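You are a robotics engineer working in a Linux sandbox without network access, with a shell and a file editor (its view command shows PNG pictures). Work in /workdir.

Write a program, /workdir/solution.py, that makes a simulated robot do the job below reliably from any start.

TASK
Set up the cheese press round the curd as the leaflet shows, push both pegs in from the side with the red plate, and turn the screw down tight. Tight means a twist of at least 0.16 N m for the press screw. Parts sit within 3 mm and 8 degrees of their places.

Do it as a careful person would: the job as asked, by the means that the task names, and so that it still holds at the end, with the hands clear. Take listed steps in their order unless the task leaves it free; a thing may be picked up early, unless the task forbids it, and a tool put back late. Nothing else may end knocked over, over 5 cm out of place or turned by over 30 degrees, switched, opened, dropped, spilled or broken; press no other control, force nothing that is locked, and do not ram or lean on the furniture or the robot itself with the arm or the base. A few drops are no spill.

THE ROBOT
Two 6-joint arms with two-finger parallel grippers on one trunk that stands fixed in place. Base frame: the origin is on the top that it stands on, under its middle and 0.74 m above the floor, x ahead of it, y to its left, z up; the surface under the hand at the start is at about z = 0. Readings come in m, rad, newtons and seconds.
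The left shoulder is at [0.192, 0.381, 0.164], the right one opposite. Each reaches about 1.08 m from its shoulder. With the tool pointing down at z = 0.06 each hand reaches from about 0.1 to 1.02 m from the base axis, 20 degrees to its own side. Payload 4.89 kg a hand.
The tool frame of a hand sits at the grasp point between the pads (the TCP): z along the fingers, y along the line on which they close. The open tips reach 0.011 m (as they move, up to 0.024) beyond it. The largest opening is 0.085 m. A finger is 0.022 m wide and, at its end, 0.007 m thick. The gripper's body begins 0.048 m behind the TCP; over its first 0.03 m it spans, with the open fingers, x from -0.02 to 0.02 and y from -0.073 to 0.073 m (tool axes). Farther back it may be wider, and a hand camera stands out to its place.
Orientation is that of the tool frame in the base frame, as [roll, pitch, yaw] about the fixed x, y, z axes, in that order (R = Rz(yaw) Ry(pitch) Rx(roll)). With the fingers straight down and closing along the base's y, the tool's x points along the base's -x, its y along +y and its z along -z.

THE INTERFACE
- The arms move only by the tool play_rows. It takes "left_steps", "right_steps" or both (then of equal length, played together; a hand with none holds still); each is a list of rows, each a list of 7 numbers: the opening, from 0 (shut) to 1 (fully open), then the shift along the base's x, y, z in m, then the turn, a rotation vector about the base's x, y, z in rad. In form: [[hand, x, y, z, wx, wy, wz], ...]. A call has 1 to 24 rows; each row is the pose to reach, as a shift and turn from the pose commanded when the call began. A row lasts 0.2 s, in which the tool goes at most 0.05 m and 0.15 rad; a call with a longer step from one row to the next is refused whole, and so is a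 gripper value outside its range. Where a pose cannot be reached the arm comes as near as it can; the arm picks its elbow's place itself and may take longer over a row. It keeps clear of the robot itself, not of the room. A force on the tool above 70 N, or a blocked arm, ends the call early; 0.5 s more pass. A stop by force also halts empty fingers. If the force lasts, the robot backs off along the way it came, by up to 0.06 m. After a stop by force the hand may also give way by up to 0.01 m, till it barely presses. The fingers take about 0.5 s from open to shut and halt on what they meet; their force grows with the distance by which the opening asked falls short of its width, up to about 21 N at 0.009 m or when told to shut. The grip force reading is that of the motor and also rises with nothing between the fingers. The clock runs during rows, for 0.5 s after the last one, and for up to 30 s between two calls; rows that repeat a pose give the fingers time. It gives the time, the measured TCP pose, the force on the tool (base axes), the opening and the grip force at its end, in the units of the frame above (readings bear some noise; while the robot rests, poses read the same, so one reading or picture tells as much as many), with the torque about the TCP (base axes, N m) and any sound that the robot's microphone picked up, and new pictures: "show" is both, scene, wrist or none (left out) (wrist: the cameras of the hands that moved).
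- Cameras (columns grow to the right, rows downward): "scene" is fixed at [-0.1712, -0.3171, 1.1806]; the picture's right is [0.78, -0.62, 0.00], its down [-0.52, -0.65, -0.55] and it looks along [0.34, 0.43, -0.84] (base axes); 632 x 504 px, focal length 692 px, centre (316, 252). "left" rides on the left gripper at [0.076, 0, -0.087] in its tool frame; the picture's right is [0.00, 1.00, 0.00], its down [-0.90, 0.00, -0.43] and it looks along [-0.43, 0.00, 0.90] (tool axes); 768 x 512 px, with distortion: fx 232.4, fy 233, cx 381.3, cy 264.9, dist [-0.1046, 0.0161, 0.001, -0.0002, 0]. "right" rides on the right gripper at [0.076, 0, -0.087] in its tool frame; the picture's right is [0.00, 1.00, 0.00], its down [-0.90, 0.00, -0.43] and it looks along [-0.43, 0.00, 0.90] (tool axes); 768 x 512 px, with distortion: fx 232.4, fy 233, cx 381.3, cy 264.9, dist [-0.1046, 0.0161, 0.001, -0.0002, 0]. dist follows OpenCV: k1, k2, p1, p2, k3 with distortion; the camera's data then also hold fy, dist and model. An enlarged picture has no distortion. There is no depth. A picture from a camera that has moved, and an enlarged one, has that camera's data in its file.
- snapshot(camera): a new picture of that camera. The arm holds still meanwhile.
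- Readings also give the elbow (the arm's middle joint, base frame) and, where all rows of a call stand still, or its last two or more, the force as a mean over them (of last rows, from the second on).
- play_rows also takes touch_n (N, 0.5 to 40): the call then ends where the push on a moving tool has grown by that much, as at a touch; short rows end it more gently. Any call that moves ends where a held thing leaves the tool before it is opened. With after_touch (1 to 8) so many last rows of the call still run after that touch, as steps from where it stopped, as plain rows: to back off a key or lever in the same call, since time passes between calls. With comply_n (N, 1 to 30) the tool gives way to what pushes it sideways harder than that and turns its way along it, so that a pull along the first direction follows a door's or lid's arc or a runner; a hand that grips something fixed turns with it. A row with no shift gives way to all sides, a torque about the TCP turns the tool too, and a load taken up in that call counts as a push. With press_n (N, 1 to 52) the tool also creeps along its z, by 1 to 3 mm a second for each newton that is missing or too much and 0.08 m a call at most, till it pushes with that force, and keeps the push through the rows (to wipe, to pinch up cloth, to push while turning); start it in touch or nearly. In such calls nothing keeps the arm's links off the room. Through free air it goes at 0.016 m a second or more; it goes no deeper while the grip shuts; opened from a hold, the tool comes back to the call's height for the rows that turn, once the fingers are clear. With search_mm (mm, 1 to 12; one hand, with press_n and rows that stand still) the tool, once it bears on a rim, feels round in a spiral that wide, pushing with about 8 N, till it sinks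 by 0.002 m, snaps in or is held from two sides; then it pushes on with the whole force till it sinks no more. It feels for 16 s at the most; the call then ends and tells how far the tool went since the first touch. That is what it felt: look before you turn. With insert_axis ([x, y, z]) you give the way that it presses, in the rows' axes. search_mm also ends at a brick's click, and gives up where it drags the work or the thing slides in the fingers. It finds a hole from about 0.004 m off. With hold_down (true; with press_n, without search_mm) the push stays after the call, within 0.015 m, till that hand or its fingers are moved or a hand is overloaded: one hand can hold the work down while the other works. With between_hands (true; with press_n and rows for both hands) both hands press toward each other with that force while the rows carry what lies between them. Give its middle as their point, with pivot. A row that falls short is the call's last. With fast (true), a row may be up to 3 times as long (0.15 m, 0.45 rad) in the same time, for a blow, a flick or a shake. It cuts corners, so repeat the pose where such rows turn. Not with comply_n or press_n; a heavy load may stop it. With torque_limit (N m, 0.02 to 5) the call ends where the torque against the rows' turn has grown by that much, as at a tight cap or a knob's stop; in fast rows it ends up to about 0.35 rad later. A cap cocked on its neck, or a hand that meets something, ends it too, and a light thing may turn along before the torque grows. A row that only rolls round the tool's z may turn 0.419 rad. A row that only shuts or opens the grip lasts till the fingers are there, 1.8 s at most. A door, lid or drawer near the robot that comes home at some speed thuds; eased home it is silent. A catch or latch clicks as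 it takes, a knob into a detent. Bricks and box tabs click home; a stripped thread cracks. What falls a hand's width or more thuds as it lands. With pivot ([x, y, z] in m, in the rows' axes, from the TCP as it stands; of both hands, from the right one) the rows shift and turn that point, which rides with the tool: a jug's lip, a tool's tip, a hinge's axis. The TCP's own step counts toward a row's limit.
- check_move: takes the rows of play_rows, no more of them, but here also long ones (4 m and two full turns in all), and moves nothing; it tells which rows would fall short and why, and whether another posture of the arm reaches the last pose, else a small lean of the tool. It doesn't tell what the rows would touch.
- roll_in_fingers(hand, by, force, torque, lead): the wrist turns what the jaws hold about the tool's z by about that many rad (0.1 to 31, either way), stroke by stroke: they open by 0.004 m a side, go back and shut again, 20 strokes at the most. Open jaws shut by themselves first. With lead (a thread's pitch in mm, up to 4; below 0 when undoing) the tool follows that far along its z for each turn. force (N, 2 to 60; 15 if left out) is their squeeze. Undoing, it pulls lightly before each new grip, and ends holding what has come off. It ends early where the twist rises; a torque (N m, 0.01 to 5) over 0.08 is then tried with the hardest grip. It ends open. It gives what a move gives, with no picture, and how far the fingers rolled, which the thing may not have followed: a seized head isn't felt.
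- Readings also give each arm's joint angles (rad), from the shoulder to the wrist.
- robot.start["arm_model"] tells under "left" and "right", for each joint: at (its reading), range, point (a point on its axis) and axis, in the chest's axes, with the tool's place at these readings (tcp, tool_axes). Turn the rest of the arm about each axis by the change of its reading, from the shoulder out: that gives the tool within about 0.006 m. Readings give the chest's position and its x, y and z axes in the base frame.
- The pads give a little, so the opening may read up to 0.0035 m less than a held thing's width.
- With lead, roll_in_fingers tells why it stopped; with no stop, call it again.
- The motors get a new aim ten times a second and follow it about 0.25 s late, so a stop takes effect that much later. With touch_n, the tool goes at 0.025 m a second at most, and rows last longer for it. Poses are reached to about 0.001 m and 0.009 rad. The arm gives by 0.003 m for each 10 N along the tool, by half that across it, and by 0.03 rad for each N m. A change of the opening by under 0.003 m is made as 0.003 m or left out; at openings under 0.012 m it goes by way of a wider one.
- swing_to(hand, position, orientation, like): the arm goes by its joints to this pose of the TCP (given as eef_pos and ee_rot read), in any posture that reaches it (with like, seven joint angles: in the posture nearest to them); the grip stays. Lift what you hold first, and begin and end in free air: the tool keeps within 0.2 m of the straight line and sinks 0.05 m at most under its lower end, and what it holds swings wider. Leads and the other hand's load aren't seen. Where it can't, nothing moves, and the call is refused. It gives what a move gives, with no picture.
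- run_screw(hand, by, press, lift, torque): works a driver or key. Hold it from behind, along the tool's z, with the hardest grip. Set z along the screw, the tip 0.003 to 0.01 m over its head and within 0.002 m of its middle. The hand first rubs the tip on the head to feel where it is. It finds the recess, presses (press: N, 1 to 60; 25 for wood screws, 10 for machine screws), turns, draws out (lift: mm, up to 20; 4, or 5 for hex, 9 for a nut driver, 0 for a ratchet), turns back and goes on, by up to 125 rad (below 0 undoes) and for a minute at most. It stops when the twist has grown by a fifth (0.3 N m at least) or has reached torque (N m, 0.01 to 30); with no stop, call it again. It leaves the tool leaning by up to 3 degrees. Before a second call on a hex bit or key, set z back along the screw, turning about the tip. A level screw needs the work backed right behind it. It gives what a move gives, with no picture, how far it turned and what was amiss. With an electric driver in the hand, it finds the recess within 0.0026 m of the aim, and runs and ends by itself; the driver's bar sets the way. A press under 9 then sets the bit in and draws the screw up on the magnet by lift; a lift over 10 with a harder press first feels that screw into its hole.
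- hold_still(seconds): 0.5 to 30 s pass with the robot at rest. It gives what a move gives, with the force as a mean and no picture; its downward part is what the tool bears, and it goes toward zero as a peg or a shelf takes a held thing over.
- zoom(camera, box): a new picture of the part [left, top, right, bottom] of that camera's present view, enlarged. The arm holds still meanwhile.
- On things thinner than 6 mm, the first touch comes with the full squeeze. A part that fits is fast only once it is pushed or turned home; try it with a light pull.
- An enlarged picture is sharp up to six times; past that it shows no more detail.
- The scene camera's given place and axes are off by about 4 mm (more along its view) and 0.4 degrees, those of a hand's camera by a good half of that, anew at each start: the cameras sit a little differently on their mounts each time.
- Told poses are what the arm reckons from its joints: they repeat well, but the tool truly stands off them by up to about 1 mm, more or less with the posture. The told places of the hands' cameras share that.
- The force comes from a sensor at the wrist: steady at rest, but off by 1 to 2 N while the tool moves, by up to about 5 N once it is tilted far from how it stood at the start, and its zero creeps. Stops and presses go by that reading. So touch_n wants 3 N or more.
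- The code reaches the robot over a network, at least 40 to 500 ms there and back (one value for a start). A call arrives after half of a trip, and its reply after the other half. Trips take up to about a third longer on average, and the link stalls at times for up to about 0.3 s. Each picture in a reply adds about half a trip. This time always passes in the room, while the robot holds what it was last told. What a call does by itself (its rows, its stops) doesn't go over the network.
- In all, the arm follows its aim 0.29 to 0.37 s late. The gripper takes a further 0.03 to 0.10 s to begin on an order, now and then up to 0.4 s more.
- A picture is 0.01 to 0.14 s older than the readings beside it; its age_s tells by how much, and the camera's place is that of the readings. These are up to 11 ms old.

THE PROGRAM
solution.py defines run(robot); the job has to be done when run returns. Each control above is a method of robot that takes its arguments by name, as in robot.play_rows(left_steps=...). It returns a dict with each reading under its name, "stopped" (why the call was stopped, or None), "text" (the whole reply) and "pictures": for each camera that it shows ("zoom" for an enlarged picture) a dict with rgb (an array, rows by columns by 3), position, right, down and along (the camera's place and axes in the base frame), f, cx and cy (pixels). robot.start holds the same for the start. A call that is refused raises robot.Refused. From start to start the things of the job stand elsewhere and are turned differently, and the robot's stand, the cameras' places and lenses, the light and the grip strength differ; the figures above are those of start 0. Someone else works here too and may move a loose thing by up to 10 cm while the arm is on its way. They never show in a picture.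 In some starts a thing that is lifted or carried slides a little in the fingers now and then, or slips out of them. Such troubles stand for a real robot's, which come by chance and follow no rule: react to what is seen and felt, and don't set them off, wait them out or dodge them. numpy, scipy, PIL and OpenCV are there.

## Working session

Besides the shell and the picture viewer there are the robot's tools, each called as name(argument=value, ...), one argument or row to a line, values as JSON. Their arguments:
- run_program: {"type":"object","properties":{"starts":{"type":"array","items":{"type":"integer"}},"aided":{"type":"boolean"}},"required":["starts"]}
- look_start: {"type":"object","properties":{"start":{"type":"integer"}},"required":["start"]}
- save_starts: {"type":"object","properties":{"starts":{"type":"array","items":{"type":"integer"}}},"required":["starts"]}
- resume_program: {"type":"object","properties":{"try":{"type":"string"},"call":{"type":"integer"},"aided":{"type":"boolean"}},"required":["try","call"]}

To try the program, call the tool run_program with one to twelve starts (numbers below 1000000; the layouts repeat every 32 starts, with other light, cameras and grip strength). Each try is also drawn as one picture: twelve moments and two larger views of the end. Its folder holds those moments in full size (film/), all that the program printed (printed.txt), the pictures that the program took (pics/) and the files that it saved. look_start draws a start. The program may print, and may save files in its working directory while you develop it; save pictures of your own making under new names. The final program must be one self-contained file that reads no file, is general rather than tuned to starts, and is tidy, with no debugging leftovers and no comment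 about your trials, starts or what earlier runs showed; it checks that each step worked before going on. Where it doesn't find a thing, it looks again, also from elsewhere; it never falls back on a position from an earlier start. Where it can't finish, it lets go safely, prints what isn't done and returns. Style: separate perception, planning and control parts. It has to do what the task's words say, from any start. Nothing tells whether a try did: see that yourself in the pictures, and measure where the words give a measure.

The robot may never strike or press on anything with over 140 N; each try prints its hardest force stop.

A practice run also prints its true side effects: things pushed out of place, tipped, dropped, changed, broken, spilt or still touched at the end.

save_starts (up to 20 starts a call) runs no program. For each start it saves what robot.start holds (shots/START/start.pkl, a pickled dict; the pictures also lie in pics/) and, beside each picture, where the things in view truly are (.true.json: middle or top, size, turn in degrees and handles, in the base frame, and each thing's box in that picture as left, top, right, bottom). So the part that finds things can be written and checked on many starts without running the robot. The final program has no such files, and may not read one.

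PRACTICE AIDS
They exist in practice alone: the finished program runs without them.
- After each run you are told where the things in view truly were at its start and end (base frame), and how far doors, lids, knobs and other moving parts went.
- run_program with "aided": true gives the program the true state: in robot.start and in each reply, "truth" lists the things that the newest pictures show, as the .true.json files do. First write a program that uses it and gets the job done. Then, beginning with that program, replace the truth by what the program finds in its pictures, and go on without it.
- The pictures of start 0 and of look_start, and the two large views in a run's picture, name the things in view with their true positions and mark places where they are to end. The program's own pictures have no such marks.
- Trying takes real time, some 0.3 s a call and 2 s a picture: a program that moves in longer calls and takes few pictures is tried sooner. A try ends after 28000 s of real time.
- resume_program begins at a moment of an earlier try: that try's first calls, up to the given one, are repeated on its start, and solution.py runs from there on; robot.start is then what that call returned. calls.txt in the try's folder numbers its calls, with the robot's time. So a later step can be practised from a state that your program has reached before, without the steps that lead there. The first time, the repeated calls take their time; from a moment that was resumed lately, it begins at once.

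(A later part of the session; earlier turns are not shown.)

```bash
cd /workdir; python - <<'E'
from PIL import Image
import glob,os
o=Image.new('RGB',(1600,800))
for r,s in enumerate((386,392)):
    ps=sorted(glob.glob(f'runs/072_start{s}/pics/*_zoom.png'),key=lambda p:int(os.path.basename(p).split('_')[0]))[-4:]
    for c,p in enumerate(ps):
        im=Image.open(p).convert('RGB'); w,h=im.size; m=int(min(w,h)*0.8)
        o.paste(im.crop(((w-m)//2,(h-m)//2,(w+m)//2,(h+m)//2)).resize((400,400),Image.LANCZOS),(400*c,400*r))
o.save('viz/end_072.png')
E
```

```text
(no output)
```

View /workdir/viz/end_072.png

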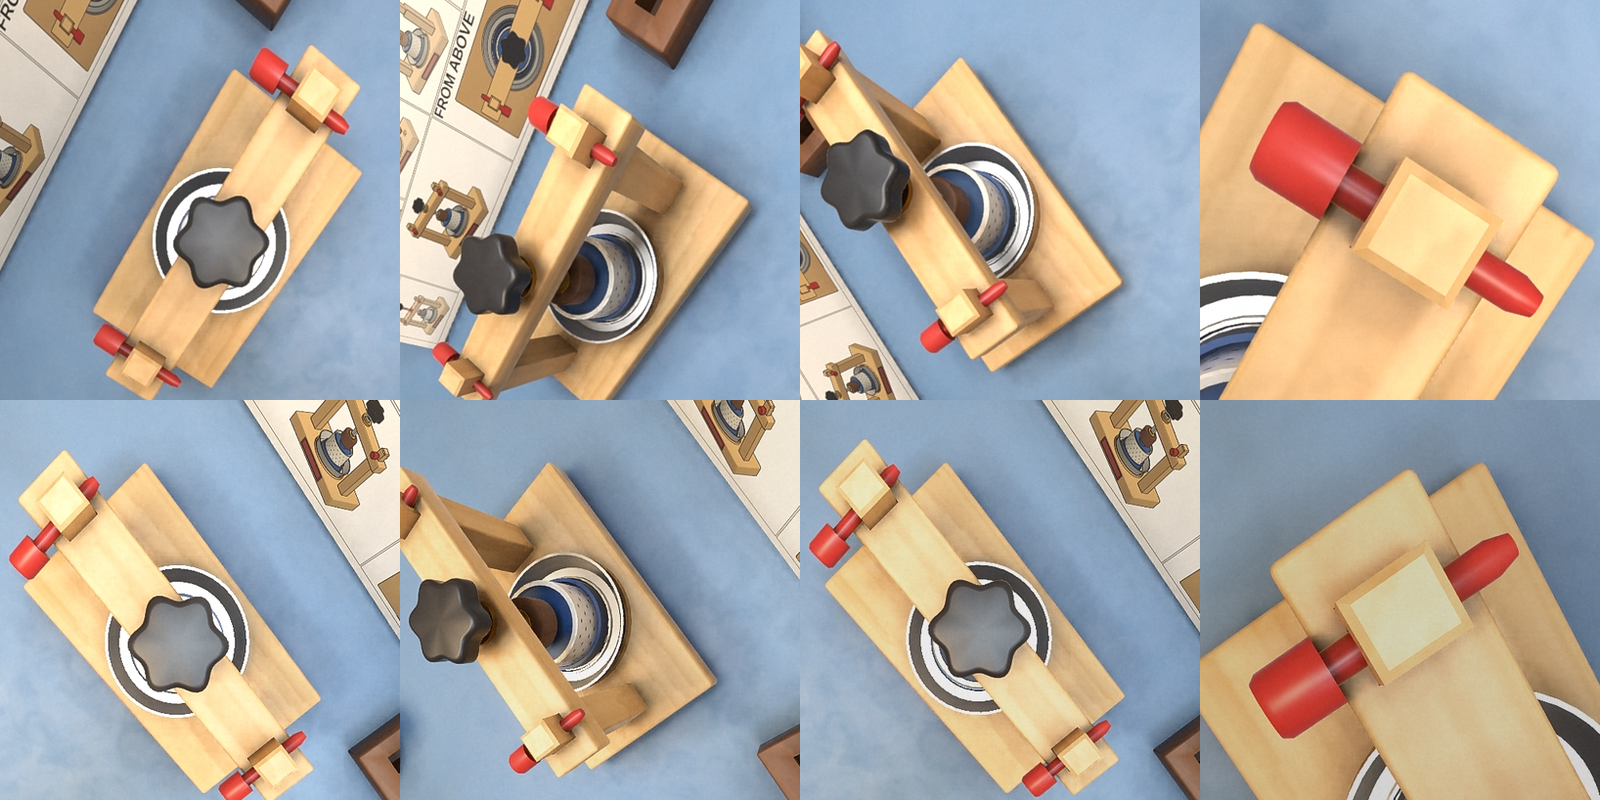

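```bash
cd /workdir && cmp solution.py runs/072_start384/solution.py && echo "same file as the last tries"; python -c "import ast;ast.parse(open('solution.py').read());print('parses')"; grep -nE "^(import|from) " solution.py; grep -nE "\bopen\(|pickle|imread|imwrite|np\.load|truth|TODO|debug|start [0-9]|trial" solution.py; grep -n "print(" solution.py; cat runs/07[12]_start*/printed.txt | sed 's/left\|right/X/' | sort | uniq -c | sort -rn; grep -lc slipped runs/07[12]_start*/printed.txt
```

```text
same file as the last tries
parses
3:import itertools
4:from collections import Counter, namedtuple
5:from contextlib import contextmanager, suppress
6:from functools import cached_property, lru_cache
8:import cv2
9:import numpy as np
10:from scipy import ndimage
11:from scipy.spatial import cKDTree
12:from scipy.spatial.transform import Rotation
1343:    def footprint(self, thing):
1351:        covered = np.any([heights < 0] + [self.footprint(thing) for thing in explained], 0)
1501:            mapped = [thing for thing in self.known() if np.mean(self.heights[self.footprint(thing)] > 0) > 0.5]
3187:        print(f"trouble: {trouble}")
3297:        print(f"giving up: {reason}")
3299:    print("not done: " + "; ".join(job.remaining()) if job.remaining() else "the press is set up, pegged and tight")
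     16 the press is set up, pegged and tight
      7 trouble: the X arm could not go all the way
      3 trouble: the X arm stopped short of the follower
      2 trouble: the screw would not go into its place
      1 trouble: the screw slipped out of the X hand
      1 trouble: the post slipped out of the X hand
      1 trouble: the post has to be taken another way
      1 trouble: the peg slipped out of the X hand
      1 trouble: the peg does not seem to sit X
      1 trouble: the drainer has to be taken another way
      1 trouble: the dish slipped out of the X hand
      1 trouble: the curd is not where it was seen
      1 trouble: the beam slipped out of the X hand
      1 trouble: the X arm stopped short of the peg
      1 trouble: no way was found to take the post where it lay
runs/071_start407/printed.txt
runs/071_start413/printed.txt
runs/072_start393/printed.txt
```

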